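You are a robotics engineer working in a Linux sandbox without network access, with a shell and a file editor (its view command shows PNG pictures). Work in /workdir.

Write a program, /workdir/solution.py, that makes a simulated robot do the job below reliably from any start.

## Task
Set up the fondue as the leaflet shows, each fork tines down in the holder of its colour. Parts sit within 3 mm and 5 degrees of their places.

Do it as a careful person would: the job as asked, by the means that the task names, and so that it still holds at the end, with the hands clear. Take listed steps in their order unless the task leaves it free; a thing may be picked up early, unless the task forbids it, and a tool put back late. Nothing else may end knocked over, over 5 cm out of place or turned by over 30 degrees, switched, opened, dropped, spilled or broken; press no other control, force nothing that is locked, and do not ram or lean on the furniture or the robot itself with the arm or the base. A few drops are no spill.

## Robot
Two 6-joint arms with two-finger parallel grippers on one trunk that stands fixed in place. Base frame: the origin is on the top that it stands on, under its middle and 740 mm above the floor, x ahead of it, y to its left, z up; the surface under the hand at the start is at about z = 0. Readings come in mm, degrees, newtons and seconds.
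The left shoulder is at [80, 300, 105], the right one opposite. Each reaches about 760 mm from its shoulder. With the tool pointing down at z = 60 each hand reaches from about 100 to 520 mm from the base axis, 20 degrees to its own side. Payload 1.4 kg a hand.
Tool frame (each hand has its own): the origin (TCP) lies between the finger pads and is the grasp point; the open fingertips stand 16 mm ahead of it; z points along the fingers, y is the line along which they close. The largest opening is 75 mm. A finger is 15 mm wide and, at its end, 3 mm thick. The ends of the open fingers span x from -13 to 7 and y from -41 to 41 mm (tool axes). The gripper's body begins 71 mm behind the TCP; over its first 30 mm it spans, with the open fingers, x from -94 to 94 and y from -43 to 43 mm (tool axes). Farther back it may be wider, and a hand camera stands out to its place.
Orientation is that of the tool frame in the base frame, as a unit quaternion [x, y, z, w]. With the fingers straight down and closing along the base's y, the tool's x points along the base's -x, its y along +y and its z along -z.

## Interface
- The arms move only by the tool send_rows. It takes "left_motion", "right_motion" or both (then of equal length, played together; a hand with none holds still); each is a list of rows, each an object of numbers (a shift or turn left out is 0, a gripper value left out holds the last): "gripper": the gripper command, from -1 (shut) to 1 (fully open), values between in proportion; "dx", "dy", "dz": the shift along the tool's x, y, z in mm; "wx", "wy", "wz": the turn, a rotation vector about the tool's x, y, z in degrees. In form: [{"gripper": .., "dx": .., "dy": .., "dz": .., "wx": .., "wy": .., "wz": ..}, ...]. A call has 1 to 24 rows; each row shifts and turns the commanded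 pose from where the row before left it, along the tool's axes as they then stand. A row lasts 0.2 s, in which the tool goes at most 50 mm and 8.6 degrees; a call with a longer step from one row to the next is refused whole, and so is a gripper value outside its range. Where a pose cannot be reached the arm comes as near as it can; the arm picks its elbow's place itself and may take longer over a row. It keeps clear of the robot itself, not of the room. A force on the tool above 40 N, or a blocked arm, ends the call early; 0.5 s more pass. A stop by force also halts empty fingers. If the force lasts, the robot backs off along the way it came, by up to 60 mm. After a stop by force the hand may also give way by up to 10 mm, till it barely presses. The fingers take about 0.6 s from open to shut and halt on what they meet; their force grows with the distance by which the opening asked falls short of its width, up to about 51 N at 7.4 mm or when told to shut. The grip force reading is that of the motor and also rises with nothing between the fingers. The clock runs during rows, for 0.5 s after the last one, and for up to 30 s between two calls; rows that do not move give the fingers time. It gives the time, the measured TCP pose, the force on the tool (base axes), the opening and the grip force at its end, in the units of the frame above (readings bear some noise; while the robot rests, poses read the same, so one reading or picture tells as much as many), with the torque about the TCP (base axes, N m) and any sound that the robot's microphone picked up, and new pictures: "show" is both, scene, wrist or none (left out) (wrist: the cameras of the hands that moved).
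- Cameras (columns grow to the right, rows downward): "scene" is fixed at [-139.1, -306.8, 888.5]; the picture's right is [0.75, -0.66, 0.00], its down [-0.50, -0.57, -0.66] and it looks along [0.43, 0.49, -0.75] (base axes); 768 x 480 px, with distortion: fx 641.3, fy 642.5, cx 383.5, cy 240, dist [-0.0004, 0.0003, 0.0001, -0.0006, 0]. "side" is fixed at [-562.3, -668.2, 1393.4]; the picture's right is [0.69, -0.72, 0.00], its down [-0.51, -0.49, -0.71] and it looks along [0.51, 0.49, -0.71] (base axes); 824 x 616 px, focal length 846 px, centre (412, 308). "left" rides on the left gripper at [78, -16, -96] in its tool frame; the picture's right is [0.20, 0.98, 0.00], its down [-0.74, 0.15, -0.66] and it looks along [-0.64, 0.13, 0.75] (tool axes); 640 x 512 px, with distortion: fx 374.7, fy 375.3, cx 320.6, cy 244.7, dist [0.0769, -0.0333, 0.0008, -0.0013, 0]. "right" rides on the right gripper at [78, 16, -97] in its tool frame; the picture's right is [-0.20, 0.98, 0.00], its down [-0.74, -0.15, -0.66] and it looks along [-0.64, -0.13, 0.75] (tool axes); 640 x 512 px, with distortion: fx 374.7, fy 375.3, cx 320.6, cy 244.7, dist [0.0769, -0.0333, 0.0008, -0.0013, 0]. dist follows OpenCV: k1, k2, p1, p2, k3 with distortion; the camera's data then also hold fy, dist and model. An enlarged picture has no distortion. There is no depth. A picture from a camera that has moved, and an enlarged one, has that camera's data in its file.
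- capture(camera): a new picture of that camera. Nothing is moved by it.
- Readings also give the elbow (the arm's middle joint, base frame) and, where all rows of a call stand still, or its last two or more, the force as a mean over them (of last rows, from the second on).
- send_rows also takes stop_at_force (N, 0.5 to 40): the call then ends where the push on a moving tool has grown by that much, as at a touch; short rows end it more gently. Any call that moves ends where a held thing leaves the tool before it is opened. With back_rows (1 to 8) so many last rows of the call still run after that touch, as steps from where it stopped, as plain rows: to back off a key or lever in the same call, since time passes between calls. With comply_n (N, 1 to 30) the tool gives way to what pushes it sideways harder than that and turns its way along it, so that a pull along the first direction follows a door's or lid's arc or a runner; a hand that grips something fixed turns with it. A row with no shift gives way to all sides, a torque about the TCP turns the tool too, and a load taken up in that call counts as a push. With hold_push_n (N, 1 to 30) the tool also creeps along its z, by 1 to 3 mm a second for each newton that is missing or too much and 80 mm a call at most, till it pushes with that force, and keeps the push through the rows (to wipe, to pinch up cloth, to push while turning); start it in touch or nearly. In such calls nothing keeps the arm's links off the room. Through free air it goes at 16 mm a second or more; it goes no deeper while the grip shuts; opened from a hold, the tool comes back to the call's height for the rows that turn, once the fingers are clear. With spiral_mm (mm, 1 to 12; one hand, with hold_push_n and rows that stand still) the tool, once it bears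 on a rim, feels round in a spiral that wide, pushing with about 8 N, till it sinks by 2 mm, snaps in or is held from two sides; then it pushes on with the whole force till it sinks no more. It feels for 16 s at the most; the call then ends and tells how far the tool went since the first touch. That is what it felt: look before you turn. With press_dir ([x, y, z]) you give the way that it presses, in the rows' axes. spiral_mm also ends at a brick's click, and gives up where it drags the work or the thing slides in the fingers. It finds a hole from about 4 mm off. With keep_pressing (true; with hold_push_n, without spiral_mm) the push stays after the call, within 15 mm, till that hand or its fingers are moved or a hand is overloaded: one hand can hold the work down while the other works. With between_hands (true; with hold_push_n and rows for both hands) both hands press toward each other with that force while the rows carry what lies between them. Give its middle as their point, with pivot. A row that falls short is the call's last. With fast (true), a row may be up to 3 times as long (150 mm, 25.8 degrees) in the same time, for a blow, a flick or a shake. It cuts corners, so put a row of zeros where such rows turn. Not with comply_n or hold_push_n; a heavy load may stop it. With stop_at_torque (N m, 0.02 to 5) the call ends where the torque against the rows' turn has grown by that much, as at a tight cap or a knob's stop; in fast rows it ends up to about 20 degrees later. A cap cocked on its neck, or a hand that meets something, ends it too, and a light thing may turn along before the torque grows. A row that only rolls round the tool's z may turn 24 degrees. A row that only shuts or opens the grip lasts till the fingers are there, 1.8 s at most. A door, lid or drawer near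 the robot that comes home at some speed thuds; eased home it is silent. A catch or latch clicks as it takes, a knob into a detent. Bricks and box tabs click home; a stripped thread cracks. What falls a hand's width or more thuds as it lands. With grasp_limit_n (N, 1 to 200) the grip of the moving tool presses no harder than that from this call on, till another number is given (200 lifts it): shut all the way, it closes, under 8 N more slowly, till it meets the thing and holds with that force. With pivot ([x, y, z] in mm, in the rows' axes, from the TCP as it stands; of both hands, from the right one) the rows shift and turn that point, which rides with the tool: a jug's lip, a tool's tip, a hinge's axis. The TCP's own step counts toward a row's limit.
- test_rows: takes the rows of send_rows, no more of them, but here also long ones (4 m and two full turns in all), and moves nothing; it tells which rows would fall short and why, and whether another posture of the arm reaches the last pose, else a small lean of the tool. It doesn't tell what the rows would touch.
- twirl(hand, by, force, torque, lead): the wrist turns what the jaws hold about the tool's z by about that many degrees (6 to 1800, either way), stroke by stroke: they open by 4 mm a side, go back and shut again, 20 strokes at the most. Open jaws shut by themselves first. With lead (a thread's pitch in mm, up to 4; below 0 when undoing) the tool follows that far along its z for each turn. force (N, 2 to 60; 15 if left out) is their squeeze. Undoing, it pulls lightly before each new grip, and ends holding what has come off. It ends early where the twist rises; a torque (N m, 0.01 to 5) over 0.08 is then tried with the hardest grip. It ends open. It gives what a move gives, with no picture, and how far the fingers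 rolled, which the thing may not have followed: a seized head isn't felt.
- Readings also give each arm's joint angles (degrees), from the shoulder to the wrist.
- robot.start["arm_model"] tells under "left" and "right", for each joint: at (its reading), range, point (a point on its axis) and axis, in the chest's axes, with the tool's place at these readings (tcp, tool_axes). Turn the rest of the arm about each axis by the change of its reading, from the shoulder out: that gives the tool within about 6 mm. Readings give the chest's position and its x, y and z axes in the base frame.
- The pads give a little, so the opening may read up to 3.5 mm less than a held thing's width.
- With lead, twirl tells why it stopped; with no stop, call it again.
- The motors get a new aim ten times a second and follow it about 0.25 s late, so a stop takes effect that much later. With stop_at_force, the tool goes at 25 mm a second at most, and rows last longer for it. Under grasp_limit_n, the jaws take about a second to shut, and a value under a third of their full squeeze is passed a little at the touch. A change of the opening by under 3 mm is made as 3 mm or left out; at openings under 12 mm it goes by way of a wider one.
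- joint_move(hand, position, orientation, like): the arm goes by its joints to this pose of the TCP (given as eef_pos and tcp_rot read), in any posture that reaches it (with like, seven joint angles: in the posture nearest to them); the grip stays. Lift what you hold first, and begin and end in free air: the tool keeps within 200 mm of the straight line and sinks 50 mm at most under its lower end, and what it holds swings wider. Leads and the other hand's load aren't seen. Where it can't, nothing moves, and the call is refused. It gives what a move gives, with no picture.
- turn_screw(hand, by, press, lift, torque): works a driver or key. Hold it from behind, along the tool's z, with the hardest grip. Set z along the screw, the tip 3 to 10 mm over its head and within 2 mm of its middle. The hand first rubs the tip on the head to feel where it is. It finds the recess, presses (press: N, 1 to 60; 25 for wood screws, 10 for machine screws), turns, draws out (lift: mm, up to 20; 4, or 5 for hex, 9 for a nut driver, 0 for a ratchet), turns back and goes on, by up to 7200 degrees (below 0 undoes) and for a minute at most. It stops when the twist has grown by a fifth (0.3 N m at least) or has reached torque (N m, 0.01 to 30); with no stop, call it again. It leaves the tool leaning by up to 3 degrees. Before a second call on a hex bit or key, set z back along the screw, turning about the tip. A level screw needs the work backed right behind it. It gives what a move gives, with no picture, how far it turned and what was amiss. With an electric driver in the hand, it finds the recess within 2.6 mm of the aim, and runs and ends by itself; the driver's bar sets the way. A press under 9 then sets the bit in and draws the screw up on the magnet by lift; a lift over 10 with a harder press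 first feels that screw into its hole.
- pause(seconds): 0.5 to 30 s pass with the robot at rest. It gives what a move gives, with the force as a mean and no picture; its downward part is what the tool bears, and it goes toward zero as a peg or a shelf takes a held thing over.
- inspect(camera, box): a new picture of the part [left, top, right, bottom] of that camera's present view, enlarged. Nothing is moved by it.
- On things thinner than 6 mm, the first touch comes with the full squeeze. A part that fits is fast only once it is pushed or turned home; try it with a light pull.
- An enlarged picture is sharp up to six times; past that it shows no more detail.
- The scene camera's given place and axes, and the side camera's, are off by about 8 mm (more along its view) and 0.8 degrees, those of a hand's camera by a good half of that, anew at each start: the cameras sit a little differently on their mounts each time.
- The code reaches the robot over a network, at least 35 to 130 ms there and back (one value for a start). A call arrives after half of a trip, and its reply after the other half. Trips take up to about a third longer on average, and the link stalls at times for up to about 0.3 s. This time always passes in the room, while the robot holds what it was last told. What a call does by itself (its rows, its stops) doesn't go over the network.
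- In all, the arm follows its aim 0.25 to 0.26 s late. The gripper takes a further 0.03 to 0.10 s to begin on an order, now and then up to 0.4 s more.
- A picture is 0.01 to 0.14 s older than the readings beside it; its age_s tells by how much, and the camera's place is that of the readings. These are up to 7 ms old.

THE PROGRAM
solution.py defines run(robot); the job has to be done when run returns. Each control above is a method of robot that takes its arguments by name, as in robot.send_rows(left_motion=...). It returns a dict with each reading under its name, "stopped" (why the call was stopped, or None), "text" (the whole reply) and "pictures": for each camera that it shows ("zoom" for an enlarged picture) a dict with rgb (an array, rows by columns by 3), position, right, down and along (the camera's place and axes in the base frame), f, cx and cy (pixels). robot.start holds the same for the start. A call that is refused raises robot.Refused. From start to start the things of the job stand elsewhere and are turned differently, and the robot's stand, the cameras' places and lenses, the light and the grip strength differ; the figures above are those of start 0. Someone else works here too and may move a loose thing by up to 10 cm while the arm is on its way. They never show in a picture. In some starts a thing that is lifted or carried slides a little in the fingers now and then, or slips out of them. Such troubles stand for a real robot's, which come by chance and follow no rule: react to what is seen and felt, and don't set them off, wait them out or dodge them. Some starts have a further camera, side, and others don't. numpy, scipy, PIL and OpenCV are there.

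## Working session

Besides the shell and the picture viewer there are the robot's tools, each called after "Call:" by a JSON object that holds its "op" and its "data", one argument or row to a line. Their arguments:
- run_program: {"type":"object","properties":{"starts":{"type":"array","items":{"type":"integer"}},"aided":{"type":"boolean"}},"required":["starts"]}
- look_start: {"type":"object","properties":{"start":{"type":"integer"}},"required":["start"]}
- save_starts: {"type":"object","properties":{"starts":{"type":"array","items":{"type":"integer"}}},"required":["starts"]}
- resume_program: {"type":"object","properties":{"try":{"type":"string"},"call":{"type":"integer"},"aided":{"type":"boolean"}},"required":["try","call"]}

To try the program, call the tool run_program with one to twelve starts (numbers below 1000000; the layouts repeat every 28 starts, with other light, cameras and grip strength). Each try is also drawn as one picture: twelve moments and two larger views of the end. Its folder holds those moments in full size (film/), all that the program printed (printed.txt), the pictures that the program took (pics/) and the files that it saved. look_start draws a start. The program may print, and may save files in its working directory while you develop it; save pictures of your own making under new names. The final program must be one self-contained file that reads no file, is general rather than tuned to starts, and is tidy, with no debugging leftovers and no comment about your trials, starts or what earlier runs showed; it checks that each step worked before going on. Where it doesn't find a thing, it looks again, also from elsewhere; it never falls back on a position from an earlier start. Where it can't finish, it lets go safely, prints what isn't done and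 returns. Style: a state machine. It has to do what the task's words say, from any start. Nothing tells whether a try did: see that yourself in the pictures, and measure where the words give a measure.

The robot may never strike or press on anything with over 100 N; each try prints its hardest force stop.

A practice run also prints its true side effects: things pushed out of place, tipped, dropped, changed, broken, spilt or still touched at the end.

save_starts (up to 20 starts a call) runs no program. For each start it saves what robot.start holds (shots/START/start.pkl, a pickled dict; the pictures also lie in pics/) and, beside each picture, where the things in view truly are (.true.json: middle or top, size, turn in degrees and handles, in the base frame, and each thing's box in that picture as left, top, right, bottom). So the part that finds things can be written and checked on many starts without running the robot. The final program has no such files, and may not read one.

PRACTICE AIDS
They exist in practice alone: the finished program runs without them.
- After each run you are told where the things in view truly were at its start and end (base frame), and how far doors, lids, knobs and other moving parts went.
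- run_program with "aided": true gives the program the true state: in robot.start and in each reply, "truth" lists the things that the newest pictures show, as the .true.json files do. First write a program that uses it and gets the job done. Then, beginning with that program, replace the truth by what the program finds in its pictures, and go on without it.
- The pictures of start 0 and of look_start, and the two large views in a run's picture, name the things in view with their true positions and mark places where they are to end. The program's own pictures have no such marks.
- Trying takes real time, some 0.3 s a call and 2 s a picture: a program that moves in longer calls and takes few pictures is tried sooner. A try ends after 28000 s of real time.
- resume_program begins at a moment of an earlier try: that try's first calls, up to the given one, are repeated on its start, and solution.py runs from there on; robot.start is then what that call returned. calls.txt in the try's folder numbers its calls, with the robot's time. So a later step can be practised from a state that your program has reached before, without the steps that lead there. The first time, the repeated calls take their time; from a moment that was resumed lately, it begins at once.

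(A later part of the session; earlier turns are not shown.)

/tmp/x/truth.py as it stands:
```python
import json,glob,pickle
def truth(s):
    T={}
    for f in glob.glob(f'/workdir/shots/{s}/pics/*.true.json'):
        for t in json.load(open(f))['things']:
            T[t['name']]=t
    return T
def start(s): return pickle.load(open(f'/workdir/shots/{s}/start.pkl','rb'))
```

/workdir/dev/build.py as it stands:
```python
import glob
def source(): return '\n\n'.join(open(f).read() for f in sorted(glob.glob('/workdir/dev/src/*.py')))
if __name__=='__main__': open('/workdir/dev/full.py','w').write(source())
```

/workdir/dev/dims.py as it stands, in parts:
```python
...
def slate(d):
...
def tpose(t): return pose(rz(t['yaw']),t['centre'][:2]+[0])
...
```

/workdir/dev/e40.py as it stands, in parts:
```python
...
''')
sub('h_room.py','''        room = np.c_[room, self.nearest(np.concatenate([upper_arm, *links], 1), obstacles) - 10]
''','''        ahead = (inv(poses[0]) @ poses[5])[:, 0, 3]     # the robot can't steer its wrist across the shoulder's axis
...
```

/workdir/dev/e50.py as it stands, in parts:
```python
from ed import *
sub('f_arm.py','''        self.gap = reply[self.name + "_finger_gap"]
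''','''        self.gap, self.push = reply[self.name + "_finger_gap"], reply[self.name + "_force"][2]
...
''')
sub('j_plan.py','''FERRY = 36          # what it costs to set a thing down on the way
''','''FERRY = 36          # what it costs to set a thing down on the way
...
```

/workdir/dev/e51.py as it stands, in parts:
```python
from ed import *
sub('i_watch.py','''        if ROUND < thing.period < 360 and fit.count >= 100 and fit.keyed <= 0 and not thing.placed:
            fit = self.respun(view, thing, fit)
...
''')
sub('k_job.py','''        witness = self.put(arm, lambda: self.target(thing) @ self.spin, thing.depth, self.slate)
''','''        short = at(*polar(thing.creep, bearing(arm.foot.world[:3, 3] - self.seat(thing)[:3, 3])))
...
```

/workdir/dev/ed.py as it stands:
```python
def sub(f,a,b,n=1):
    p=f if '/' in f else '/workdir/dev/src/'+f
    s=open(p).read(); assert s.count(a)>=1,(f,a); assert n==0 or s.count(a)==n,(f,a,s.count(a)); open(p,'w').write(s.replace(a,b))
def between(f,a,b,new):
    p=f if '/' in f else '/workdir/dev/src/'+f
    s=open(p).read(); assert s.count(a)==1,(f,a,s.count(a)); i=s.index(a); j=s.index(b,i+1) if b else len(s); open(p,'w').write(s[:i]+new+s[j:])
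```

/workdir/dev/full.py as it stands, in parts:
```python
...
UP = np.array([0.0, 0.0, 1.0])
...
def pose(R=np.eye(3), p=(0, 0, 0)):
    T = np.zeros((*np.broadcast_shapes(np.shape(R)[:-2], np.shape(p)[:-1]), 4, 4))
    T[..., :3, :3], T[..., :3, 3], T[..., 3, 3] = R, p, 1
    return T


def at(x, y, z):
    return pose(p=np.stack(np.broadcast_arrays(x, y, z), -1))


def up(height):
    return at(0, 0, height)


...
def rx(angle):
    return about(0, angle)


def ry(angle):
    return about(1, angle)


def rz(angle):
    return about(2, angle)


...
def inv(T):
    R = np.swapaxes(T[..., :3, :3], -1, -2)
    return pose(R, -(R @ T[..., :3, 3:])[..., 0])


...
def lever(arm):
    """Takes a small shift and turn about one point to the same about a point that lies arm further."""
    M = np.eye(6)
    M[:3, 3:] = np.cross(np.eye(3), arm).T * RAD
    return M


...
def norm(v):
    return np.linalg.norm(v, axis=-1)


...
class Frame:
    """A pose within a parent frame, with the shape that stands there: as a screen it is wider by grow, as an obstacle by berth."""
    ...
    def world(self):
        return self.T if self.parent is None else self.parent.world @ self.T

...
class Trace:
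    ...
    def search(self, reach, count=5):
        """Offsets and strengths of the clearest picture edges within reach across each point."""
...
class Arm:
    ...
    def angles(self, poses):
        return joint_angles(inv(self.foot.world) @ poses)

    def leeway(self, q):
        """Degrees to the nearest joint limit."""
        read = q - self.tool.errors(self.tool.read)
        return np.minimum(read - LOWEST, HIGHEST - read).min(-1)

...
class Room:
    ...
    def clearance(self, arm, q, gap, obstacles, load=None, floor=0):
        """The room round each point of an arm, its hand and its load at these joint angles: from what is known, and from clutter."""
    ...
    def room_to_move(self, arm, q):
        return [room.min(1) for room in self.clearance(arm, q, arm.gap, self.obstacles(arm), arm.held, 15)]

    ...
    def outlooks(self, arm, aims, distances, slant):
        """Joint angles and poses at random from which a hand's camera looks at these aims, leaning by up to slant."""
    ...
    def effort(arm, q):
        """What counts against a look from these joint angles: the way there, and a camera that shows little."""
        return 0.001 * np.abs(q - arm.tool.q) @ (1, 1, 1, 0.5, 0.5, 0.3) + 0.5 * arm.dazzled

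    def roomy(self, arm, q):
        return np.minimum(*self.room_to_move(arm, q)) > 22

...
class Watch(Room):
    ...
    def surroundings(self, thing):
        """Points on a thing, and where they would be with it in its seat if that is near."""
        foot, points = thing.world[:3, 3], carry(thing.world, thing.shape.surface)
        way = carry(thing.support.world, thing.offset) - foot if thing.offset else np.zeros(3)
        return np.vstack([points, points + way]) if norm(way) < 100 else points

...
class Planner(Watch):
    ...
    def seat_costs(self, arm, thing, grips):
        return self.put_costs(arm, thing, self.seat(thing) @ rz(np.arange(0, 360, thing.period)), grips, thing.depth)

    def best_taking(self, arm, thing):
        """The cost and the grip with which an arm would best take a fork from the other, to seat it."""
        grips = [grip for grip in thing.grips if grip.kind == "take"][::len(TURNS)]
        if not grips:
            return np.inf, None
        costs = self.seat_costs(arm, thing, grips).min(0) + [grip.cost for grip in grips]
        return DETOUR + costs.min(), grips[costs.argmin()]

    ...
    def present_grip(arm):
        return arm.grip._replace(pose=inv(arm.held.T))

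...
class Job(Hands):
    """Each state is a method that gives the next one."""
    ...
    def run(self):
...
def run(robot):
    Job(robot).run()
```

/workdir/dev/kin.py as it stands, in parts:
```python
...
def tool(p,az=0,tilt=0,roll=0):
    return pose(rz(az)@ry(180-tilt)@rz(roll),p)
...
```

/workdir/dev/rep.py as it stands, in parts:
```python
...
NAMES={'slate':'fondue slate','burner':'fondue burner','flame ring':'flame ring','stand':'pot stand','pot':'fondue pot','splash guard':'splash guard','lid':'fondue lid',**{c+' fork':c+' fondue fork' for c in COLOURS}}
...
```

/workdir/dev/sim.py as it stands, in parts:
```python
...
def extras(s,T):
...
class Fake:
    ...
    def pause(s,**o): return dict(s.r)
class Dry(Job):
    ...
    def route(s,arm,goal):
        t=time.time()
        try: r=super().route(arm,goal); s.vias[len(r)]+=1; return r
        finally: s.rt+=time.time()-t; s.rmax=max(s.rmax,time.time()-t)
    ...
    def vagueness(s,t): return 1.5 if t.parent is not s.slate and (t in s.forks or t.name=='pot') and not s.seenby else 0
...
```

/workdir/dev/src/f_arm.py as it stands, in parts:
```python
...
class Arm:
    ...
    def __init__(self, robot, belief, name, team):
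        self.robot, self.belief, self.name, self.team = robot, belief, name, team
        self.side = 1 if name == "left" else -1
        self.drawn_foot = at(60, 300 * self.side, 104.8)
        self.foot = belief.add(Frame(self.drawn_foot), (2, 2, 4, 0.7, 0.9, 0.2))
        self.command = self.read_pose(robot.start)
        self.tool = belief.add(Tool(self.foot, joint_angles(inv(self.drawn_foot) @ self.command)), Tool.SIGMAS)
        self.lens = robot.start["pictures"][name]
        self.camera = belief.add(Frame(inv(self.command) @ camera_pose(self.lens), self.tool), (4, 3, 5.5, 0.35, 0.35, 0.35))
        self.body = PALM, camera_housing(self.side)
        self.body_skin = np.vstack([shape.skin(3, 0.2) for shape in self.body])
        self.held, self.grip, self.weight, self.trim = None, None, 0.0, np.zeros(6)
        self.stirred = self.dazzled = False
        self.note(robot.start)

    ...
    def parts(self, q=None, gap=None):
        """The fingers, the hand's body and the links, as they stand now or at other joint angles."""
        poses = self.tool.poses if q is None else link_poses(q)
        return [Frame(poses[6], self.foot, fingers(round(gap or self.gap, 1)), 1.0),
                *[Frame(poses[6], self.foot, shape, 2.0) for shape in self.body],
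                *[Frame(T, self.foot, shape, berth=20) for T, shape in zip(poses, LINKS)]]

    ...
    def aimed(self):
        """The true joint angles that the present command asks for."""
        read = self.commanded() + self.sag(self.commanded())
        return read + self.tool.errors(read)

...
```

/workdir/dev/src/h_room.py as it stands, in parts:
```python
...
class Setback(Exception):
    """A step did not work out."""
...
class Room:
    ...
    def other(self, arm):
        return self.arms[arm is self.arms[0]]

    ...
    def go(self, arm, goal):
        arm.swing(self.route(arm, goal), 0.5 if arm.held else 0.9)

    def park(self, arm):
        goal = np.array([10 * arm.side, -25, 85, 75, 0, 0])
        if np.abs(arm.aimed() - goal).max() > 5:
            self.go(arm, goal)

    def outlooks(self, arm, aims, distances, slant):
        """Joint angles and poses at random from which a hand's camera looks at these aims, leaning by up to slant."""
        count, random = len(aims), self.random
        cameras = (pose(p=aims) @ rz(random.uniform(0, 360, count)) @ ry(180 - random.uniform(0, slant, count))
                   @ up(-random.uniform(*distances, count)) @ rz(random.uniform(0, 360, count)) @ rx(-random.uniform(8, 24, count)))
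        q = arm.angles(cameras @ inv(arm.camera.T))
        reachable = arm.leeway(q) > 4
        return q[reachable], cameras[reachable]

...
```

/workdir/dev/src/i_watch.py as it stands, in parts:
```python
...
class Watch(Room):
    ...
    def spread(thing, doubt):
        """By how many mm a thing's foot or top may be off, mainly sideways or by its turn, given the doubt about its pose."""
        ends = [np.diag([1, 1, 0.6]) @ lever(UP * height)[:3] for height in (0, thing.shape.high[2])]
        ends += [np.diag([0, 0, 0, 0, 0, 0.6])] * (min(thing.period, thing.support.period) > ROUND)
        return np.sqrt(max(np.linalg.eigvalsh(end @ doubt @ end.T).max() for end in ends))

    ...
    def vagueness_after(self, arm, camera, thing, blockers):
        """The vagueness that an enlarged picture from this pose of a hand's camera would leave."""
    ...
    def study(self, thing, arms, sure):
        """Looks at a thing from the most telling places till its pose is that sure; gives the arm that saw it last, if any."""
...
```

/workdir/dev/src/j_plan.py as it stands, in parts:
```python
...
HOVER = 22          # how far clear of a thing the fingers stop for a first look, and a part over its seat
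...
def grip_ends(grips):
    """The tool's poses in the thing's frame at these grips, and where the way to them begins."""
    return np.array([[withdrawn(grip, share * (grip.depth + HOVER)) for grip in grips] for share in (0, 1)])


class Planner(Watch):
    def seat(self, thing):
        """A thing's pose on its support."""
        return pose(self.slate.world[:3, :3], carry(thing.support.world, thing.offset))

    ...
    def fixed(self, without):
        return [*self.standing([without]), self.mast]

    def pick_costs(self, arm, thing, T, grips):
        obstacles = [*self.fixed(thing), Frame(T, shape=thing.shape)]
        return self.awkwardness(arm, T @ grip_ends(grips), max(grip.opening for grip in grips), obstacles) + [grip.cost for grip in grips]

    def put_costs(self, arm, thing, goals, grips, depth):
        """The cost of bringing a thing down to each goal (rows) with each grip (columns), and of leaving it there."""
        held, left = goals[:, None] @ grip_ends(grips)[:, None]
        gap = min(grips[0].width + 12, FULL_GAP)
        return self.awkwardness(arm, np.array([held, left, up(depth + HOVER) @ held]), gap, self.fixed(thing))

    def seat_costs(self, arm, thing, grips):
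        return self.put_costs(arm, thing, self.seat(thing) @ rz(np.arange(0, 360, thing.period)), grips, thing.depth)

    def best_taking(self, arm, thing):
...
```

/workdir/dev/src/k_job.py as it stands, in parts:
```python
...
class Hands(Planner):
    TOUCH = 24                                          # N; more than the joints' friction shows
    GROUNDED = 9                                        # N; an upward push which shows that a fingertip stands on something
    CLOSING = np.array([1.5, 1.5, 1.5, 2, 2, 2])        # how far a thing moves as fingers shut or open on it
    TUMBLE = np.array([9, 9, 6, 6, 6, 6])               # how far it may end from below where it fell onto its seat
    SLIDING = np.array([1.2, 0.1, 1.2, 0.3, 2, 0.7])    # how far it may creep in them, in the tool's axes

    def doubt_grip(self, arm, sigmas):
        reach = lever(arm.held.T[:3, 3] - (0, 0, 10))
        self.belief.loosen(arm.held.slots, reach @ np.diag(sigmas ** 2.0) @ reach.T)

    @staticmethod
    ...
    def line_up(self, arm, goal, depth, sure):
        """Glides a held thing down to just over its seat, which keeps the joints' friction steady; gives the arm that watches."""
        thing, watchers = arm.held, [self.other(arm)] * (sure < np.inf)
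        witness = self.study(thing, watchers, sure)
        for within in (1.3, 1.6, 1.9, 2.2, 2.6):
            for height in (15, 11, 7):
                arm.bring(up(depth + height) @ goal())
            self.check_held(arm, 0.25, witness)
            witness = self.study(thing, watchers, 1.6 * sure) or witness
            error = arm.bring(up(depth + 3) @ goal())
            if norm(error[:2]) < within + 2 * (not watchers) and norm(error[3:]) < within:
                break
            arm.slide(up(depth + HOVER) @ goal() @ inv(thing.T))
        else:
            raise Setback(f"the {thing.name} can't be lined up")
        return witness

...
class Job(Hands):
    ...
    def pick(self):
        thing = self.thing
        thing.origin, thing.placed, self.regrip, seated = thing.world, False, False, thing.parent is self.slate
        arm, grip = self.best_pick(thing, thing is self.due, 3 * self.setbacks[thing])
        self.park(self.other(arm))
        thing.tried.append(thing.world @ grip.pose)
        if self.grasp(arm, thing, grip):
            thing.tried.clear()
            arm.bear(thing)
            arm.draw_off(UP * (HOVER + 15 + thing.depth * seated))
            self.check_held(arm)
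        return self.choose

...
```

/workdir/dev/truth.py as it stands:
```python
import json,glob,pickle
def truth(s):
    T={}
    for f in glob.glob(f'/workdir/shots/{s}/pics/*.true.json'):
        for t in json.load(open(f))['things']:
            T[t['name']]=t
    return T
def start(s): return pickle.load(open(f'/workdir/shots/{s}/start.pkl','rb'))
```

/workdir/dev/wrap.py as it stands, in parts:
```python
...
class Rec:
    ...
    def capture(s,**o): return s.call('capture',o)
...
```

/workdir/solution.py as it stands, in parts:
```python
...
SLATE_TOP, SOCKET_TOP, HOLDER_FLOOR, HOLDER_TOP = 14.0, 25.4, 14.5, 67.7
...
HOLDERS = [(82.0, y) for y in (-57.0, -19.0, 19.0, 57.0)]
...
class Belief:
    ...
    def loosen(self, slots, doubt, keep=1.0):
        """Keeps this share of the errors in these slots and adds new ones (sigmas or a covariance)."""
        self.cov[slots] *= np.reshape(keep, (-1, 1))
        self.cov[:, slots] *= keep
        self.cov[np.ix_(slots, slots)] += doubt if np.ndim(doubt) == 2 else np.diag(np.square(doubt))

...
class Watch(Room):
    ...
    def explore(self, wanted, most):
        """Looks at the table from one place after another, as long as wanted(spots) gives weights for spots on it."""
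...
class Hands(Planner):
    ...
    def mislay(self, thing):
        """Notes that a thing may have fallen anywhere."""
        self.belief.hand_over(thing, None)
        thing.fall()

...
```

```bash
cd /workdir/dev; cat ed.py; python - <<'E'
from ed import sub
sub('f_arm.py','''        self.drawn_foot = at(60, 300 * self.side, 104.8)
''','''        self.drawn_foot, self.parked = at(60, 300 * self.side, 104.8), np.array([10 * self.side, -25, 85, 75, 0, 0])
''')
sub('h_room.py','''        goal = np.array([10 * arm.side, -25, 85, 75, 0, 0])
        if np.abs(arm.aimed() - goal).max() > 5:
            self.go(arm, goal)
''','''        if np.abs(arm.aimed() - arm.parked).max() > 5:
            self.go(arm, arm.parked)
''')
sub('j_plan.py','''    def pick_costs(self, arm, thing, T, grips):
        obstacles = [*self.fixed(thing), Frame(T, shape=thing.shape)]
''','''    def bystander(self, arm):
        """The other arm's parts, as they stand while this one works."""
        return self.other(arm).parts(self.other(arm).parked, 10)

    def pick_costs(self, arm, thing, T, grips):
        obstacles = [*self.fixed(thing), *self.bystander(arm), Frame(T, shape=thing.shape)]
''')
sub('j_plan.py','''up(depth + HOVER) @ held]), gap, self.fixed(thing))''','''up(depth + HOVER) @ held]), gap, self.fixed(thing) + self.bystander(arm))''')
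sub('k_job.py','''            witness = self.study(thing, watchers, 1.6 * sure) or witness
''','''            witness = self.study(thing, watchers, 1.6 * sure) or witness
            if watchers and self.vagueness(thing) > self.BLIND:
                raise Setback(f"the {thing.name} can't be watched going in")
''')
sub('k_job.py','''    CLOSING = np.array([1.5,''','''    BLIND = 2.5                                         # mm; with more doubt than this, nothing is lowered into its seat
    CLOSING = np.array([1.5,''')
sub('k_job.py','''        thing = self.thing
        thing.origin, thing.placed''','''        thing = self.thing
        if thing.fallen:
            self.study(thing, self.arms, 1.5)
        thing.origin, thing.placed''')
sub('i_watch.py','''lever(UP * height)[:3] for height''','''lever(thing.world[:3, 2] * height)[:3] for height''')
E
python build.py; export OMP_NUM_THREADS=1 OPENBLAS_NUM_THREADS=1; time (echo 7 24 18 | xargs -n1 python sim.py 2>&1 | sed -E 's/ w[0-9-]+\/[0-9]+//g; s/ [0-9.]+s\]/]/g')
```

```text
def sub(f,a,b,n=1):
    p=f if '/' in f else '/workdir/dev/src/'+f
    s=open(p).read(); assert s.count(a)>=1,(f,a); assert n==0 or s.count(a)==n,(f,a,s.count(a)); open(p,'w').write(s.replace(a,b))
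def between(f,a,b,new):
    p=f if '/' in f else '/workdir/dev/src/'+f
    s=open(p).read(); assert s.count(a)==1,(f,a,s.count(a)); i=s.index(a); j=s.index(b,i+1) if b else len(s); open(p,'w').write(s[:i]+new+s[j:])
The fondue is set up.
7 bur:L19 fla:L40 sta:L19 pot:L40 [0.92] spl:R19 (199,-79) spl:L30 lid:L40 blu:R11 [inf] yel:R11 [4.96] gre:R11 [4.05] whi:R11 [3.59] | 285 1779 110 34s route 13 max 2 [(1, 23), (2, 16), (3, 6)] {'mill': (3, 'r1', [-28, -47, 125, 82, -49, 91], 'survey', ['look_for', 'explore', 'look_from'])}
The fondue is set up.
24 bur:L19 fla:L19 sta:L19 pot:R50 [0.59] spl:R9 (199,80) spl:L30 lid:L29 blu:R20 >:L59 [17.72] yel:R20 >:L81 [13.86] gre:R11 [8.11] whi:R11 [inf] | 303 1873 120 34s route 18 max 3 [(1, 18), (2, 13), (3, 13), (4, 3), (5, 1)] {}
The fondue is set up.
18 bur:L10 fla:L19 sta:L19 pot:L50 [0.60] spl:R19 (180,-39) spl:L40 lid:L40 blu:R10 >:L67 [14.17] yel:R10 >:L72 [16.20] gre:R20 >:L69 [15.75] whi:R10 >:L54 [15.21] | 337 2281 140 40s route 15 max 1 [(1, 34), (2, 17), (3, 6), (4, 2), (5, 2)] {}
real	1m50.469s
user	1m49.495s
sys	0m0.925s
```

```bash
cd /workdir/dev; cat > sim2.py <<'E'
from sim import *
class D2(Dry):
    def best_outlook(s,arm,thing,eyes):
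        r=Job.best_outlook(s,arm,thing,eyes)
        q,c=s.outlooks(arm,np.tile(s.surroundings(thing).mean(0),(5000,1)),(200,600),78)
        a,b=s.room_to_move(arm,q); o=s.other(arm)
        pa,pb=s.room_to_move(arm,arm.parked[None].astype(float))
        own=s.clearance(o,o.tool.q[None],10,s.bystander(o),None,-100)[0].min()
        print(thing.name,arm.name,'%.1f'%r[0],'n',len(q),'roomy',(np.minimum(a,b)>22).sum(),(a>22).sum(),(b>22).sum(),'best %.0f'%np.minimum(a,b).max(),'parked',pa,'own %.0f'%own,o.tool.q.round(),thing.world[:2,3].round())
        return r
for s in map(int,sys.argv[1:]):
    T=truth(s)
    for o in (s+28,s-28):
        if 0<=o<40: T={**truth(o),**T}
    R=Fake(start(s)); J=D2(R); R.job=J; R.X=extras(s,T); J.looks=0; J.story=[]
    J.truth={t:tpose(T[NAMES[t.name]]) for t in J.things}; print(s); J.run()
E
export OMP_NUM_THREADS=1 OPENBLAS_NUM_THREADS=1; python sim2.py 7 24 12 20
```

```text
7
pot right 0.9 n 203 roomy 49 60 143 best 35 parked [34.82] own 35 [-36.  17.  80.  72. -39. -63.] [377. 183.]
blue fork left inf n 10 roomy 0 0 7 best 12 parked [34.82] own 35 [ 71.  17.  99. -11.   8.   2.] [271. 236.]
yellow fork left 5.2 n 21 roomy 4 4 15 best 35 parked [34.82] own 35 [ 62.  10. 107. -12. -15.  -4.] [273. 198.]
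Setback in place: no clear way for the left arm
yellow fork left inf n 13 roomy 2 2 6 best 26 parked [34.82] own 35 [ 69.  10. 108. -13.   5.   1.] [271. 199.]
green fork left 4.3 n 37 roomy 8 14 22 best 35 parked [34.82] own 35 [ 53.   8. 109.  -8. -38. -12.] [275. 160.]
white fork left 4.0 n 62 roomy 23 34 37 best 35 parked [34.82] own 35 [ 49.   2. 115.  -7. -42. -14.] [277. 122.]
The fondue is set up.
24
pot left 0.6 n 156 roomy 13 15 124 best 35 parked [34.82] own 35 [63. 33. 66. 31.  6. -3.] [379. 177.]
blue fork right 16.3 n 146 roomy 72 88 105 best 35 parked [34.82] own 35 [-2. 12. 69. 74. -1. -3.] [436. 287.]
yellow fork right 15.3 n 149 roomy 82 94 108 best 35 parked [34.82] own 35 [-3.  3. 79. 73. -2. -3.] [398. 286.]
green fork left 3.9 n 81 roomy 5 7 62 best 27 parked [11.09] own 20 [72. 45. 55. 10. 40. 13.] [360. 286.]
white fork left inf n 32 roomy 1 1 26 best 26 parked [25.38] own 28 [72. 34. 73. -1. 25.  7.] [323. 284.]
The fondue is set up.
12
pot right 0.6 n 197 roomy 110 135 137 best 35 parked [34.82] own 35 [ 10. -34. 132.  33.  13.   3.] [335. 260.]
blue fork left 4.3 n 14 roomy 5 6 9 best 35 parked [34.82] own 35 [ 47.  44.  54.  74. -60.  99.] [253. 174.]
yellow fork left 2.6 n 50 roomy 30 33 36 best 35 parked [34.82] own 35 [ 43.  44.  54.  72. -59. 101.] [290. 162.]
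green fork left 3.4 n 73 roomy 37 43 55 best 35 parked [34.82] own 35 [ 40.  45.  53.  70. -59. 103.] [326. 151.]
white fork left 2.9 n 136 roomy 80 85 115 best 35 parked [34.82] own 35 [ 35.  52.  50.  68. -75.  99.] [362. 140.]
The fondue is set up.
20
pot right 0.7 n 186 roomy 80 109 124 best 35 parked [34.82] own 35 [ -4. -15. 115.  52.  29.  50.] [393. 253.]
blue fork left 3.1 n 87 roomy 60 71 72 best 35 parked [34.82] own 35 [ 38.  43.  56.  67. -59. 106.] [340. 145.]
yellow fork left 3.8 n 137 roomy 79 91 121 best 35 parked [34.82] own 35 [ 40.  22.  89.   3. -52. -20.] [380. 144.]
green fork left 2.7 n 155 roomy 92 102 142 best 35 parked [34.82] own 35 [ 40.  24.  88.  -1. -43. -15.] [416. 145.]
white fork left 4.0 n 178 roomy 104 109 167 best 35 parked [34.82] own 35 [ 41.  24.  89.  -6. -28.  -8.] [456. 143.]
The fondue is set up.
```

```bash
cd /workdir/dev; python - <<'E'
from ed import *
between('i_watch.py','''        q, cameras = self.outlooks(arm, np.tile(self.surroundings''','''        return min(options, key''','''        aims, blockers, options = np.tile(self.surroundings(thing).mean(0), (1500, 1)), self.other(arm).parts(), [(np.inf, None)]
        for _ in range(50):
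            q, cameras = self.outlooks(arm, aims, (200, 600), 78)
            eyes = cameras[:, :3, 3]
            repeats = sum(np.exp(-(norm(eyes - eye) / 100) ** 2) for eye in eyes_tried)
            costs = self.effort(arm, q) + norm(eyes - thing.world[:3, 3]) / 2000 + repeats
            for i in np.flatnonzero(self.roomy(arm, q)) if len(q) else ():
                options.append((max(self.vagueness_after(arm, cameras[i], thing, blockers), 0.6 * thing.sure) * (1 + costs[i]), q[i]))
            if len(options) > 60:
                break
''')
E
python build.py; sed -i "s/r=Job.best_outlook(s,arm,thing,eyes)/t0=time.time(); r=Job.best_outlook(s,arm,thing,eyes); print('%.1fs'%(time.time()-t0),end=' ')/" sim2.py; export OMP_NUM_THREADS=1 OPENBLAS_NUM_THREADS=1; python sim2.py 7 24 35 18
```

```text
7
1.1s pot right 1.0 n 259 roomy 56 73 186 best 35 parked [34.82] own 35 [-36.  17.  80.  72. -39. -63.] [377. 183.]
0.2s blue fork left inf n 5 roomy 0 0 5 best 10 parked [34.82] own 35 [ 71.  17.  99. -11.   8.   2.] [271. 236.]
1.1s yellow fork left 3.0 n 14 roomy 2 2 9 best 35 parked [34.82] own 35 [ 62.  10. 107. -12. -15.  -4.] [272. 198.]
0.9s green fork left 2.7 n 38 roomy 10 11 27 best 35 parked [34.82] own 35 [ 53.   8. 109.  -8. -38. -12.] [275. 160.]
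0.9s white fork left 2.6 n 55 roomy 25 34 40 best 35 parked [34.82] own 35 [ 49.   2. 115.  -7. -42. -14.] [277. 122.]
The fondue is set up.
24
2.0s pot left 0.5 n 169 roomy 7 10 135 best 35 parked [34.82] own 35 [63. 33. 66. 31.  6. -3.] [379. 177.]
0.8s blue fork right 17.5 n 128 roomy 58 68 93 best 35 parked [34.82] own 35 [-3. 12. 68. 74. -1. -3.] [436. 286.]
0.8s yellow fork right 14.4 n 142 roomy 87 97 109 best 35 parked [34.82] own 35 [-3.  3. 79. 73. -2. -3.] [398. 287.]
1.0s green fork left 4.3 n 111 roomy 6 8 89 best 31 parked [12.84] own 22 [72. 45. 55. 10. 40. 13.] [362. 284.]
0.6s white fork left 3.2 n 46 roomy 1 1 35 best 27 parked [25.38] own 28 [72. 34. 73. -1. 25.  7.] [323. 284.]
The fondue is set up.
35
1.8s pot right 1.0 n 208 roomy 53 67 152 best 35 parked [34.82] own 35 [-36.  17.  80.  72. -39. -63.] [377. 183.]
0.2s blue fork left 8.1 n 8 roomy 0 0 6 best 9 parked [34.82] own 35 [ 71.  17.  99. -11.   8.   2.] [271. 236.]
0.8s yellow fork left 4.2 n 17 roomy 3 4 9 best 34 parked [34.82] own 35 [ 62.  10. 107. -12. -15.  -4.] [272. 198.]
0.8s green fork left 3.3 n 36 roomy 13 15 26 best 33 parked [34.82] own 35 [ 53.   8. 109.  -8. -38. -12.] [275. 160.]
1.2s white fork left 3.1 n 59 roomy 22 23 39 best 35 parked [34.82] own 35 [ 49.   2. 115.  -7. -42. -14.] [277. 122.]
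The fondue is set up.
18
1.8s pot right 0.5 n 217 roomy 120 133 154 best 35 parked [34.82] own 35 [ -3. -30. 127.  53.  42.  57.] [333. 222.]
0.6s blue fork right 15.9 n 117 roomy 58 69 81 best 35 parked [34.82] own 35 [ 3.  5. 76. 73. -1. -3.] [409. 319.]
0.7s yellow fork right 16.9 n 151 roomy 79 83 110 best 35 parked [34.82] own 35 [ 4. -3. 84. 73. -1. -1.] [372. 324.]
0.8s green fork right 17.7 n 128 roomy 61 71 78 best 35 parked [34.82] own 35 [  7. -10.  91.  74.   0.   0.] [334. 331.]
1.0s white fork right 14.4 n 150 roomy 60 74 77 best 35 parked [34.82] own 35 [  9. -18.  96.  76.   1.   3.] [297. 337.]
The fondue is set up.
```

```bash
cd /workdir/dev; python - <<'E'
from ed import *
sub('j_plan.py','''        return self.put_costs(arm, thing, self.seat(thing) @ rz(np.arange(0, 360, thing.period)), grips, thing.depth)
''','''        """The same for each of a thing's poses in its seat. An arm that swings far across keeps the other from watching."""
        goals = self.seat(thing) @ rz(np.arange(0, 360, thing.period))
        across = -arm.side * arm.angles(goals[:, None] @ grip_ends(grips)[0])[..., 0]
        return self.put_costs(arm, thing, goals, grips, thing.depth) + 2.5 * (across - 60).clip(0)
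''')
E
python build.py; export OMP_NUM_THREADS=1 OPENBLAS_NUM_THREADS=1; time (echo 7 35 24 18 | xargs -P2 -n1 python sim2.py)
```

```text
7
1.8s pot right 1.0 n 259 roomy 56 73 186 best 35 parked [34.82] own 35 [-36.  17.  80.  72. -39. -63.] [377. 183.]
0.3s blue fork left 4.6 n 5 roomy 0 0 5 best 17 parked [34.82] own 35 [ 65.  17.  99. -11. -12.  -4.] [271. 236.]
1.0s yellow fork left 3.0 n 18 roomy 5 5 13 best 33 parked [34.82] own 35 [ 57.  14. 102.  -7. -35. -11.] [273. 198.]
1.5s green fork left 2.6 n 40 roomy 18 21 29 best 35 parked [34.82] own 35 [ 53.   8. 109.  -8. -38. -12.] [275. 160.]
1.4s white fork left 3.3 n 60 roomy 23 31 47 best 35 parked [34.82] own 35 [ 49.   2. 115.  -7. -42. -14.] [277. 122.]
The fondue is set up.
35
2.1s pot right 1.0 n 208 roomy 53 67 152 best 35 parked [34.82] own 35 [-36.  17.  80.  72. -39. -63.] [377. 183.]
0.5s blue fork left 6.1 n 8 roomy 0 0 6 best 20 parked [34.82] own 35 [ 65.  17.  99. -11. -13.  -4.] [271. 236.]
1.4s yellow fork left 3.1 n 18 roomy 4 5 11 best 35 parked [34.82] own 35 [ 57.  14. 102.  -7. -35. -11.] [273. 198.]
1.2s green fork left 2.7 n 44 roomy 16 21 28 best 35 parked [34.82] own 35 [ 53.   8. 109.  -8. -38. -12.] [275. 160.]
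1.1s white fork left 3.1 n 53 roomy 27 30 43 best 35 parked [34.82] own 35 [ 49.   2. 115.  -7. -42. -14.] [277. 122.]
The fondue is set up.
18
1.9s pot right 0.5 n 217 roomy 120 133 154 best 35 parked [34.82] own 35 [ -3. -30. 127.  53.  42.  57.] [333. 222.]
1.1s blue fork right 15.9 n 117 roomy 58 69 81 best 35 parked [34.82] own 35 [ 3.  5. 76. 73. -1. -3.] [409. 319.]
1.2s yellow fork right 16.9 n 151 roomy 79 83 110 best 35 parked [34.82] own 35 [ 4. -3. 84. 73. -1. -1.] [372. 324.]
1.0s green fork right 17.7 n 128 roomy 61 71 78 best 35 parked [34.82] own 35 [  7. -10.  91.  74.   0.   0.] [334. 331.]
0.8s white fork right 14.4 n 150 roomy 60 74 77 best 35 parked [34.82] own 35 [  9. -18.  96.  76.   1.   3.] [297. 337.]
The fondue is set up.
24
2.4s pot left 0.5 n 176 roomy 47 56 133 best 35 parked [34.82] own 35 [58. 30. 69. 37. 27. 33.] [378. 176.]
1.2s blue fork right 17.0 n 146 roomy 83 90 115 best 35 parked [34.82] own 35 [-2. 12. 69. 74. -1. -3.] [436. 287.]
1.2s yellow fork right 15.2 n 122 roomy 63 70 92 best 35 parked [34.82] own 35 [-3.  3. 79. 73. -2. -3.] [398. 286.]
0.8s green fork right 14.8 n 169 roomy 84 94 120 best 35 parked [34.82] own 35 [-3. -5. 87. 73. -2. -4.] [360. 285.]
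0.7s white fork right 13.1 n 154 roomy 79 84 97 best 35 parked [34.82] own 35 [ -4. -13.  93.  74.  -2.  -5.] [322. 285.]
The fondue is set up.
real	1m33.836s
user	2m55.986s
sys	0m1.299s
```

```bash
cd /workdir/dev; cat > sim3.py <<'E'
from sim import *
class Stop(BaseException): pass
class D2(Dry):
    def best_outlook(s,arm,thing,eyes):
        if thing not in s.forks: return Job.best_outlook(s,arm,thing,eyes)
        o=s.other(arm); print('taking',s.best_taking(arm,thing)[0],'direct',s.seat_costs(o,thing,[s.present_grip(o)]).min())
        aims=np.tile(s.surroundings(thing).mean(0),(75000,1)); count=len(aims); random=s.random
        for side,dist,slant in((0,(200,600),78),(22,(200,600),78),(22,(150,600),78),(22,(150,600),88),(30,(200,600),78)):
            cameras = (pose(p=aims) @ rz(random.uniform(0, 360, count)) @ ry(180 - random.uniform(0, slant, count))
                   @ up(-random.uniform(*dist, count)) @ rz(random.uniform(0, 360, count)) @ rx(-random.uniform(8, 24, count))@ry(random.uniform(-side,side,count)))
            q = arm.angles(cameras @ inv(arm.camera.T)); k=arm.leeway(q)>4; q=q[k]; cameras=cameras[k]
            m=np.minimum(*s.room_to_move(arm,q))
            for lim in(22,15):
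                v=[s.vagueness_after(arm,c,thing,o.parts()) for c in cameras[m>lim]]
                print(side,dist,slant,len(q),'lim',lim,len(v),np.sort(v)[:4])
        raise Stop
for s in map(int,sys.argv[1:]):
    T=truth(s)
    for o in (s+28,s-28):
        if 0<=o<40: T={**truth(o),**T}
    R=Fake(start(s)); J=D2(R); R.job=J; R.X=extras(s,T); J.looks=0; J.story=[]
    J.truth={t:tpose(T[NAMES[t.name]]) for t in J.things}; print(s)
    try: J.run()
    except Stop: pass
E
export OMP_NUM_THREADS=1 OPENBLAS_NUM_THREADS=1; python sim3.py 7; grep -l "" ../runs/*_start{7,35,63,91,119,147,175,203,231,315,343,371,399,427,435}/printed.txt 2>/dev/null | while read f; do echo $f $(grep -c . $f) $(grep -i "blue" $f | head -3); done
```

```text
7
taking 20.307040312946224 direct 14.228868020184814
0 (200, 600) 78 142 lim 22 4 [7.42 8.05 8.08 8.12]
0 (200, 600) 78 142 lim 15 14 [5.13 5.23 6.52 6.63]
22 (200, 600) 78 302 lim 22 33 [1.88 2.15 2.25 2.37]
22 (200, 600) 78 302 lim 15 56 [1.88 2.15 2.25 2.37]
22 (150, 600) 78 1221 lim 22 72 [1.75 1.87 1.99 2.08]
22 (150, 600) 78 1221 lim 15 140 [1.75 1.82 1.87 1.87]
22 (150, 600) 88 1159 lim 22 62 [1.72 2.01 2.13 2.15]
22 (150, 600) 88 1159 lim 15 119 [1.72 1.82 1.86 1.88]
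30 (200, 600) 78 437 lim 22 92 [2.01 2.26 2.29 2.37]
30 (200, 600) 78 437 lim 15 128 [2.01 2.26 2.29 2.37]
../runs/008_start7/printed.txt 9
../runs/011_start63/printed.txt 1
../runs/012_start63/printed.txt 4
../runs/018_start119/printed.txt 5
../runs/022_start371/printed.txt 2
../runs/026_start399/printed.txt 4 Setback in place: the blue fork does not go down Setback in place: the blue fork does not go down
../runs/029_start427/printed.txt 1
../runs/031_start435/printed.txt 2
```

```bash
cd /workdir/dev; python - <<'E'
from ed import *
sub('j_plan.py','2.5 * (across - 60).clip(0)','3 * (across - 58).clip(0)')
between('h_room.py','''    def outlooks(''','''        q = arm.angles(cameras''','''    def outlooks(self, arm, aims, distances, slant, aside=0):
        """Joint angles and poses at random from which a hand's camera sees these aims, leaning by up to slant and turned aside."""
        def random(low, high):
            return self.random.uniform(low, high, len(aims))

        cameras = (pose(p=aims) @ rz(random(0, 360)) @ ry(180 - random(0, slant)) @ up(-random(*distances))
                   @ rz(random(0, 360)) @ rx(-random(8, 24)) @ ry(random(-aside, aside)))
''')
sub('i_watch.py','self.outlooks(arm, aims, (200, 600), 78)','self.outlooks(arm, aims, (200, 600), 78, 24)')
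E
python build.py; export OMP_NUM_THREADS=1 OPENBLAS_NUM_THREADS=1; (seq 0 27 | xargs -P 2 -n1 python sim.py > sim_after.txt 2>&1); python - <<'E'
import re
def rd(f):
    d={}
    for l in open(f):
        if l[0].isdigit(): d[int(l.split()[0])]=l
        elif 'set up' not in l: print(f,l.strip())
    return d
a,b=rd('sim_before.txt'),rd('sim_after.txt')
def plan(l): return re.sub(r' +',' ',re.sub(r'\[[0-9.]+ [0-9.]+s\]|w-?\d+/\d+|\(-?\d+,-?\d+\)','',l.split('|')[0]))
def arms(l): return re.sub(r'(?<=[LR])\d+','',plan(l))
for k in sorted(a):
    if k not in b: print(k,'missing'); continue
    if arms(a[k])!=arms(b[k]): print(plan(a[k])); print(plan(b[k]))
    print(k,'worst outlook',max([float(x) for x in re.findall(r'\[([0-9.inf]+) ',b[k].split('|')[0])]),re.search(r'(\d+s route.*?) \[',b[k])[1],b[k].split(')] ')[-1][:110].strip())
E
```

```text
0 worst outlook 13.34 41s route 15 max 1 {}
1 worst outlook 9.71 33s route 15 max 1 {'mill': (4, 'r1', [45, 51, 49, 41, -59, 52], 'yello', ['put', 'line_up', 'study'])}
2 worst outlook 16.18 41s route 20 max 2 {'rest': (11, 'r0', [25, 37, 84, 15, 26, 32], 'pot', ['grasp'])}
3 worst outlook 11.12 44s route 18 max 3 {}
4 worst outlook 14.8 37s route 13 max 2 {'rest': (13, 'l0', [-60, 41, 77, 25, 14, 18], 'lid', ['grasp', 'settle', 'approach'])}
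5 worst outlook 13.24 36s route 17 max 3 {'leafF': (1, 'l0', [19, 26, 84, 50, 3, 9], 'stand', ['draw_off', 'slide'])}
6 worst outlook 16.3 47s route 23 max 3 {}
7 bur:L19 fla:L40 sta:L19 pot:L40 spl:R19 spl:L30 lid:L40 blu:R11 [inf 0.0s] yel:R11 gre:R11 whi:R11 
7 bur:L19 fla:L40 sta:L19 pot:L40 spl:R19 spl:L30 lid:L40 blu:R10 >:L101 yel:R11 gre:R11 whi:R11 
7 worst outlook 13.4 40s route 17 max 4 {'mill': (9, 'r1', [11, -29, 98, 56, -4, 16], 'pot', ['put', 'line_up', 'study'])}
8 worst outlook 3.21 37s route 14 max 2 {'mill': (13, 'r1', [25, -8, 95, 62, -6, -18], 'splas', ['park', 'go', 'swing'])}
9 bur:L20 fla:L19 sta:L29 pot:R40 pot:L20 spl:R19 spl:L30 lid:L40 blu:R12 yel:R20 >:L84 gre:R20 >:L68 whi:L20 whi:R16 
9 bur:L20 fla:L20 sta:L29 pot:R40 pot:L20 spl:R29 spl:L30 lid:L40 blu:R12 yel:R20 >:L70 gre:R15 gre:R16 whi:L20 whi:R16 
9 worst outlook 13.98 53s route 20 max 3 {}
10 worst outlook 13.92 37s route 19 max 2 {'leafF': (6, 'l0', [-3, 24, 73, 44, -19, -37], 'pot', ['put', 'go', 'swing'])}
11 worst outlook 15.71 36s route 12 max 1 {'mill': (9, 'r1', [16, -25, 128, 17, -24, 88], 'white', ['withdraw', 'draw_off', 'slide']), 'rest': (13, 'l0'
12 worst outlook 3.56 32s route 10 max 0 {'rest': (11, 'l0', [-38, 51, 57, 33, -36, -45], 'pot', ['grasp'])}
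13 worst outlook 13.15 35s route 13 max 0 {'mill': (13, 'r1', [25, 25, 79, 44, -42, 78], 'white', ['go', 'swing'])}
14 bur:L19 fla:L19 sta:L19 pot:L40 spl:R19 spl:L30 lid:L40 blu:R26 yel:R28 gre:R20 >:L72 whi:R15 whi:R10 >:L61 
14 bur:L29 fla:L19 sta:L19 pot:L40 spl:R19 spl:L30 lid:L40 blu:R26 yel:R28 gre:R20 >:L89 whi:R15 whi:R23 
14 worst outlook 13.37 45s route 19 max 2 {'mill': (9, 'r1', [14, 40, 69, 52, 3, 8], 'splas', ['grasp', 'settle', 'approach'])}
15 worst outlook 4.89 36s route 13 max 2 {}
16 worst outlook 4.41 39s route 16 max 2 {}
17 worst outlook 12.91 39s route 14 max 3 {}
18 worst outlook 16.59 42s route 17 max 2 {}
19 worst outlook 11.06 42s route 18 max 2 {'mill': (10, 'r1', [17, -21, 114, 50, -9, 54], 'white', ['grasp', 'go', 'swing'])}
20 worst outlook 4.33 30s route 12 max 2 {'mill': (10, 'r1', [19, -19, 110, 62, 9, 31], 'splas', ['park', 'go', 'swing'])}
21 worst outlook 16.31 35s route 15 max 1 {}
22 bur:L20 fla:L10 sta:L19 pot:R40 spl:R40 lid:L40 blu:R15 yel:R10 >:L81 gre:R20 >:L57 whi:L20 
22 bur:L20 fla:L19 sta:L19 pot:R40 spl:R40 lid:L40 blu:R15 yel:L23 gre:R20 >:L78 whi:L20 
22 worst outlook 16.69 32s route 17 max 3 {'mill': (10, 'r1', [20, -18, 98, 20, -13, -3], 'yello', ['park', 'go', 'swing'])}
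23 worst outlook 15.03 32s route 12 max 1 {'mill': (6, 'r1', [-25, -37, 128, 64, -50, 113], 'survey', ['look_for', 'explore', 'look_from'])}
24 bur:L19 fla:L19 sta:L19 pot:R50 spl:R9 spl:L30 lid:L29 blu:R20 >:L59 yel:R20 >:L81 gre:R11 whi:R11 [inf 0.0s] 
24 bur:L10 fla:L29 sta:L19 pot:R50 spl:R29 spl:L30 lid:L29 blu:R20 >:L60 yel:R20 >:L76 gre:R20 >:L89 whi:R20 >:L61 
24 worst outlook 16.2 44s route 17 max 1 {}
25 worst outlook 14.34 36s route 16 max 1 {}
26 worst outlook 15.82 37s route 15 max 2 {}
27 bur:L19 fla:L10 sta:L19 pot:L50 spl:R29 spl:L30 lid:L40 blu:R12 yel:R10 >:L76 gre:R20 >:L86 whi:L20 whi:R16 
27 bur:L19 fla:L19 sta:L19 pot:L50 spl:R9 spl:L30 lid:L40 blu:R12 yel:R10 >:L79 gre:R15 gre:R16 whi:L20 whi:R16 
27 worst outlook 15.77 35s route 15 max 2 {}
```

```bash
cd /workdir/dev; cat > fallen.py <<'E'
"""Practice only: takes the set as built but for the white fork, which has fallen."""
import wrap as W
from wrap import *
class Ex(Dev):
    def survey(s):
        s.slate.T=at(340,247,0)@rz(81); s.slate.known=True; s.slate.missing=False; s.belief.loosen(s.slate.slots,np.array([5,5,.3,.2,.2,1.]),0)
        for f,h in zip(s.forks,HOLDERS): f.offset=(*h,HOLDER_FLOOR)
        for t in [*s.stack,*s.forks]:
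            t.parent=s.slate; t.T=at(*t.place); t.known=t.placed=True; t.missing=False
            s.belief.loosen(t.slots,np.array([2,2,.5,2.5,2.5,2] if t in s.forks else [.7,.7,.3,.3,.3,2]),0)
        s.mislay(s.forks[3])
        s.explore(lambda spots:np.exp(-(norm(spots-(340,200,0))/200)**2),4)
        return s.choose
    survey.__name__='survey'
    def review(s): return s.finish
def run(robot): W.run(robot,Ex)
E
printf 'import sys\nsys.path.insert(0,"/workdir/dev")\nfrom fallen import run\n' > ../solution.py; sed -n 818,828p ../runs/031_start438/calls.txt
```

```text
818 1085.9 s inspect
819 1087.2 s send_rows
820 1088.2 s send_rows
821 1093.5 s send_rows
822 1095.1 s send_rows
823 1096.2 s pause
824 1096.3 s capture
825 1103.7 s send_rows
826 1108.8 s send_rows
827 1109.9 s pause
828 1109.9 s capture
```

Call:
{"op": "resume_program", "data": {
  "try": "031_start438",
  "call": 828,
  "aided": true
}}

```text
start 438: the program ran to its end; ended at 1110 s after 0 calls; force stops 0; side effects: none; picture: runs/032_start438/film.png
truly, at the start (base frame, mm): fondue slate middle [340.0, 247.0, 34.0], turned 81.0 degrees; blue fondue fork middle [351.0, -13.0, 15.0], turned 7.0 degrees; yellow fondue fork middle [280.0, -22.0, 15.0], turned 7.0 degrees; green fondue fork middle [387.0, -9.0, 15.0], turned 7.0 degrees; white fondue fork middle [315.0, -18.0, 15.0], turned 7.0 degrees; fondue burner middle [237.0, 508.0, 16.0], turned -56.0 degrees; flame ring middle [355.0, 420.0, 6.0], turned -38.0 degrees; pot stand middle [537.0, 427.0, 36.0], turned -70.0 degrees; fondue pot middle [591.0, -64.0, 28.0], turned -90.0 degrees; splash guard middle [522.0, -188.0, 12.0], turned -90.0 degrees; fondue lid middle [312.0, -192.0, 15.0], turned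 -43.0 degrees; new cone middle [288.0, -286.0, 17.0], turned -90.0 degrees; crank nut middle [236.0, -406.0, 125.0], turned -90.0 degrees; bridge bar middle [236.0, -406.0, 93.0], turned -90.0 degrees; leaflet middle [444.0, -496.0, 133.0], turned -109.0 degrees; coffee mill middle [236.0, -406.0, 63.0], turned -90.0 degrees
truly, at the end (base frame, mm): fondue slate middle [340.0, 247.0, 34.0], turned 81.0 degrees; blue fondue fork middle [412.0, 322.0, 93.0], turned -35.0 degrees; yellow fondue fork middle [370.0, 329.0, 92.0], turned 13.0 degrees; green fondue fork middle [332.0, 327.0, 92.0], turned 152.0 degrees; white fondue fork middle [295.0, 324.0, 26.0], turned -61.0 degrees; fondue burner middle [336.0, 223.0, 30.0], turned -170.0 degrees; flame ring middle [337.0, 222.0, 43.0], turned -54.0 degrees; pot stand middle [337.0, 222.0, 50.0], turned -38.0 degrees; fondue pot middle [338.0, 222.0, 106.0], turned -97.0 degrees; splash guard middle [338.0, 222.0, 139.0], turned 127.0 degrees; fondue lid middle [338.0, 222.0, 161.0], turned -6.0 degrees; fork rest middle [340.0, -23.0, 6.0], turned -81.0 degrees; leaflet middle [682.0, 237.0, 133.0], turned -108.0 degrees
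CRASH
```

```bash
cd /workdir; cat solution.py; ls runs | tail -3; cat runs/032_start438/log.txt | tail -20
```

```text
import sys
sys.path.insert(0,"/workdir/dev")
from fallen import run
031_start442
031_start443
032_start438
  File "/workdir/dev/wrap.py", line 125, in run
    try: cls(R).run()
         ~~~^^^
  File "/workdir/dev/wrap.py", line 76, in __init__
    def __init__(s,robot): s.robot=robot; robot.job=s; super().__init__(robot); Ev.job=s
                                                       ~~~~~~~~~~~~~~~~^^^^^^^
  File "/workdir/dev/full.py", line 1960, in __init__
    super().__init__(robot)
    ~~~~~~~~~~~~~~~~^^^^^^^
  File "/workdir/dev/full.py", line 1365, in __init__
    super().__init__(robot)
    ~~~~~~~~~~~~~~~~^^^^^^^
  File "/workdir/dev/full.py", line 1168, in __init__
    self.arms += [Arm(robot, self.belief, name, self.arms) for name in ("left", "right")]
                  ~~~^^^^^^^^^^^^^^^^^^^^^^^^^^^^^^^^^^^^^
  File "/workdir/dev/full.py", line 861, in __init__
    self.lens = robot.start["pictures"][name]
                ~~~~~~~~~~~~~~~~~~~~~~~^^^^^^
KeyError: 'left'
```

```bash
cd /workdir/dev; python - <<'E'
from ed import *
sub('./fallen.py','def run(robot): W.run(robot,Ex)','''class Fresh:
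    def __init__(s,robot):
        s.r=robot; s.start=dict(robot.pause(seconds=0.5)); s.start['pictures']={n:robot.capture(camera=n)['pictures'][n] for n in('left','right')}
    def __getattr__(s,k): return getattr(s.r,k)
def run(robot): W.run(Fresh(robot),Ex)''')
E
```

```text
(no output)
```

Call:
{"op": "resume_program", "data": {
  "try": "031_start438",
  "call": 828,
  "aided": true
}}

```text
start 438: the program ran to its end; ended at 1124 s after 6 calls; force stops 0; side effects: none; picture: runs/033_start438/film.png
truly, at the start (base frame, mm): fondue slate middle [340.0, 247.0, 34.0], turned 81.0 degrees; blue fondue fork middle [351.0, -13.0, 15.0], turned 7.0 degrees; yellow fondue fork middle [280.0, -22.0, 15.0], turned 7.0 degrees; green fondue fork middle [387.0, -9.0, 15.0], turned 7.0 degrees; white fondue fork middle [315.0, -18.0, 15.0], turned 7.0 degrees; fondue burner middle [237.0, 508.0, 16.0], turned -56.0 degrees; flame ring middle [355.0, 420.0, 6.0], turned -38.0 degrees; pot stand middle [537.0, 427.0, 36.0], turned -70.0 degrees; fondue pot middle [591.0, -64.0, 28.0], turned -90.0 degrees; splash guard middle [522.0, -188.0, 12.0], turned -90.0 degrees; fondue lid middle [312.0, -192.0, 15.0], turned -43.0 degrees; new cone middle [288.0, -286.0, 17.0], turned -90.0 degrees; crank nut middle [236.0, -406.0, 125.0], turned -90.0 degrees; bridge bar middle [236.0, -406.0, 93.0], turned -90.0 degrees; leaflet middle [444.0, -496.0, 133.0], turned -109.0 degrees; coffee mill middle [236.0, -406.0, 63.0], turned -90.0 degrees
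truly, at the end (base frame, mm): fondue slate middle [340.0, 247.0, 34.0], turned 81.0 degrees; blue fondue fork middle [412.0, 322.0, 93.0], turned -35.0 degrees; yellow fondue fork middle [370.0, 329.0, 92.0], turned 13.0 degrees; green fondue fork middle [332.0, 327.0, 92.0], turned 152.0 degrees; white fondue fork middle [295.0, 324.0, 26.0], turned -61.0 degrees; pot stand middle [337.0, 222.0, 50.0], turned -38.0 degrees; fondue pot middle [338.0, 222.0, 106.0], turned -97.0 degrees; splash guard middle [338.0, 222.0, 139.0], turned 127.0 degrees; fondue lid middle [338.0, 222.0, 161.0], turned -6.0 degrees; crank nut middle [236.0, -406.0, 125.0], turned -90.0 degrees; mill crank middle [196.0, -406.0, 121.0], turned -180.0 degrees; bridge bar middle [236.0, -406.0, 93.0], turned -90.0 degrees; coffee mill middle [236.0, -406.0, 63.0], turned -90.0 degrees; new cone middle [288.0, -286.0, 17.0], turned -90.0 degrees; leaflet middle [444.0, -496.0, 133.0], turned -109.0 degrees; yellow tray middle [198.0, -576.0, 11.0], turned -90.0 degrees
Setback in wake: no clear way for the left arm
Setback in wake: the way leaves the left arm's reach
Setback in wake: the way leaves the left arm's reach
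Setback in wake: the way leaves the left arm's reach
Setback in wake: the way leaves the left arm's reach
Setback in wake: the way leaves the left arm's reach
Setback in wake: the way leaves the left arm's reach
Setback in wake: the way leaves the left arm's reach
Setback in wake: the way leaves the left arm's reach
Setback in wake: the way leaves the left arm's reach
Not done: burner, flame ring, stand, pot, splash guard, lid, blue fork, yellow fork, green fork, white fork
```

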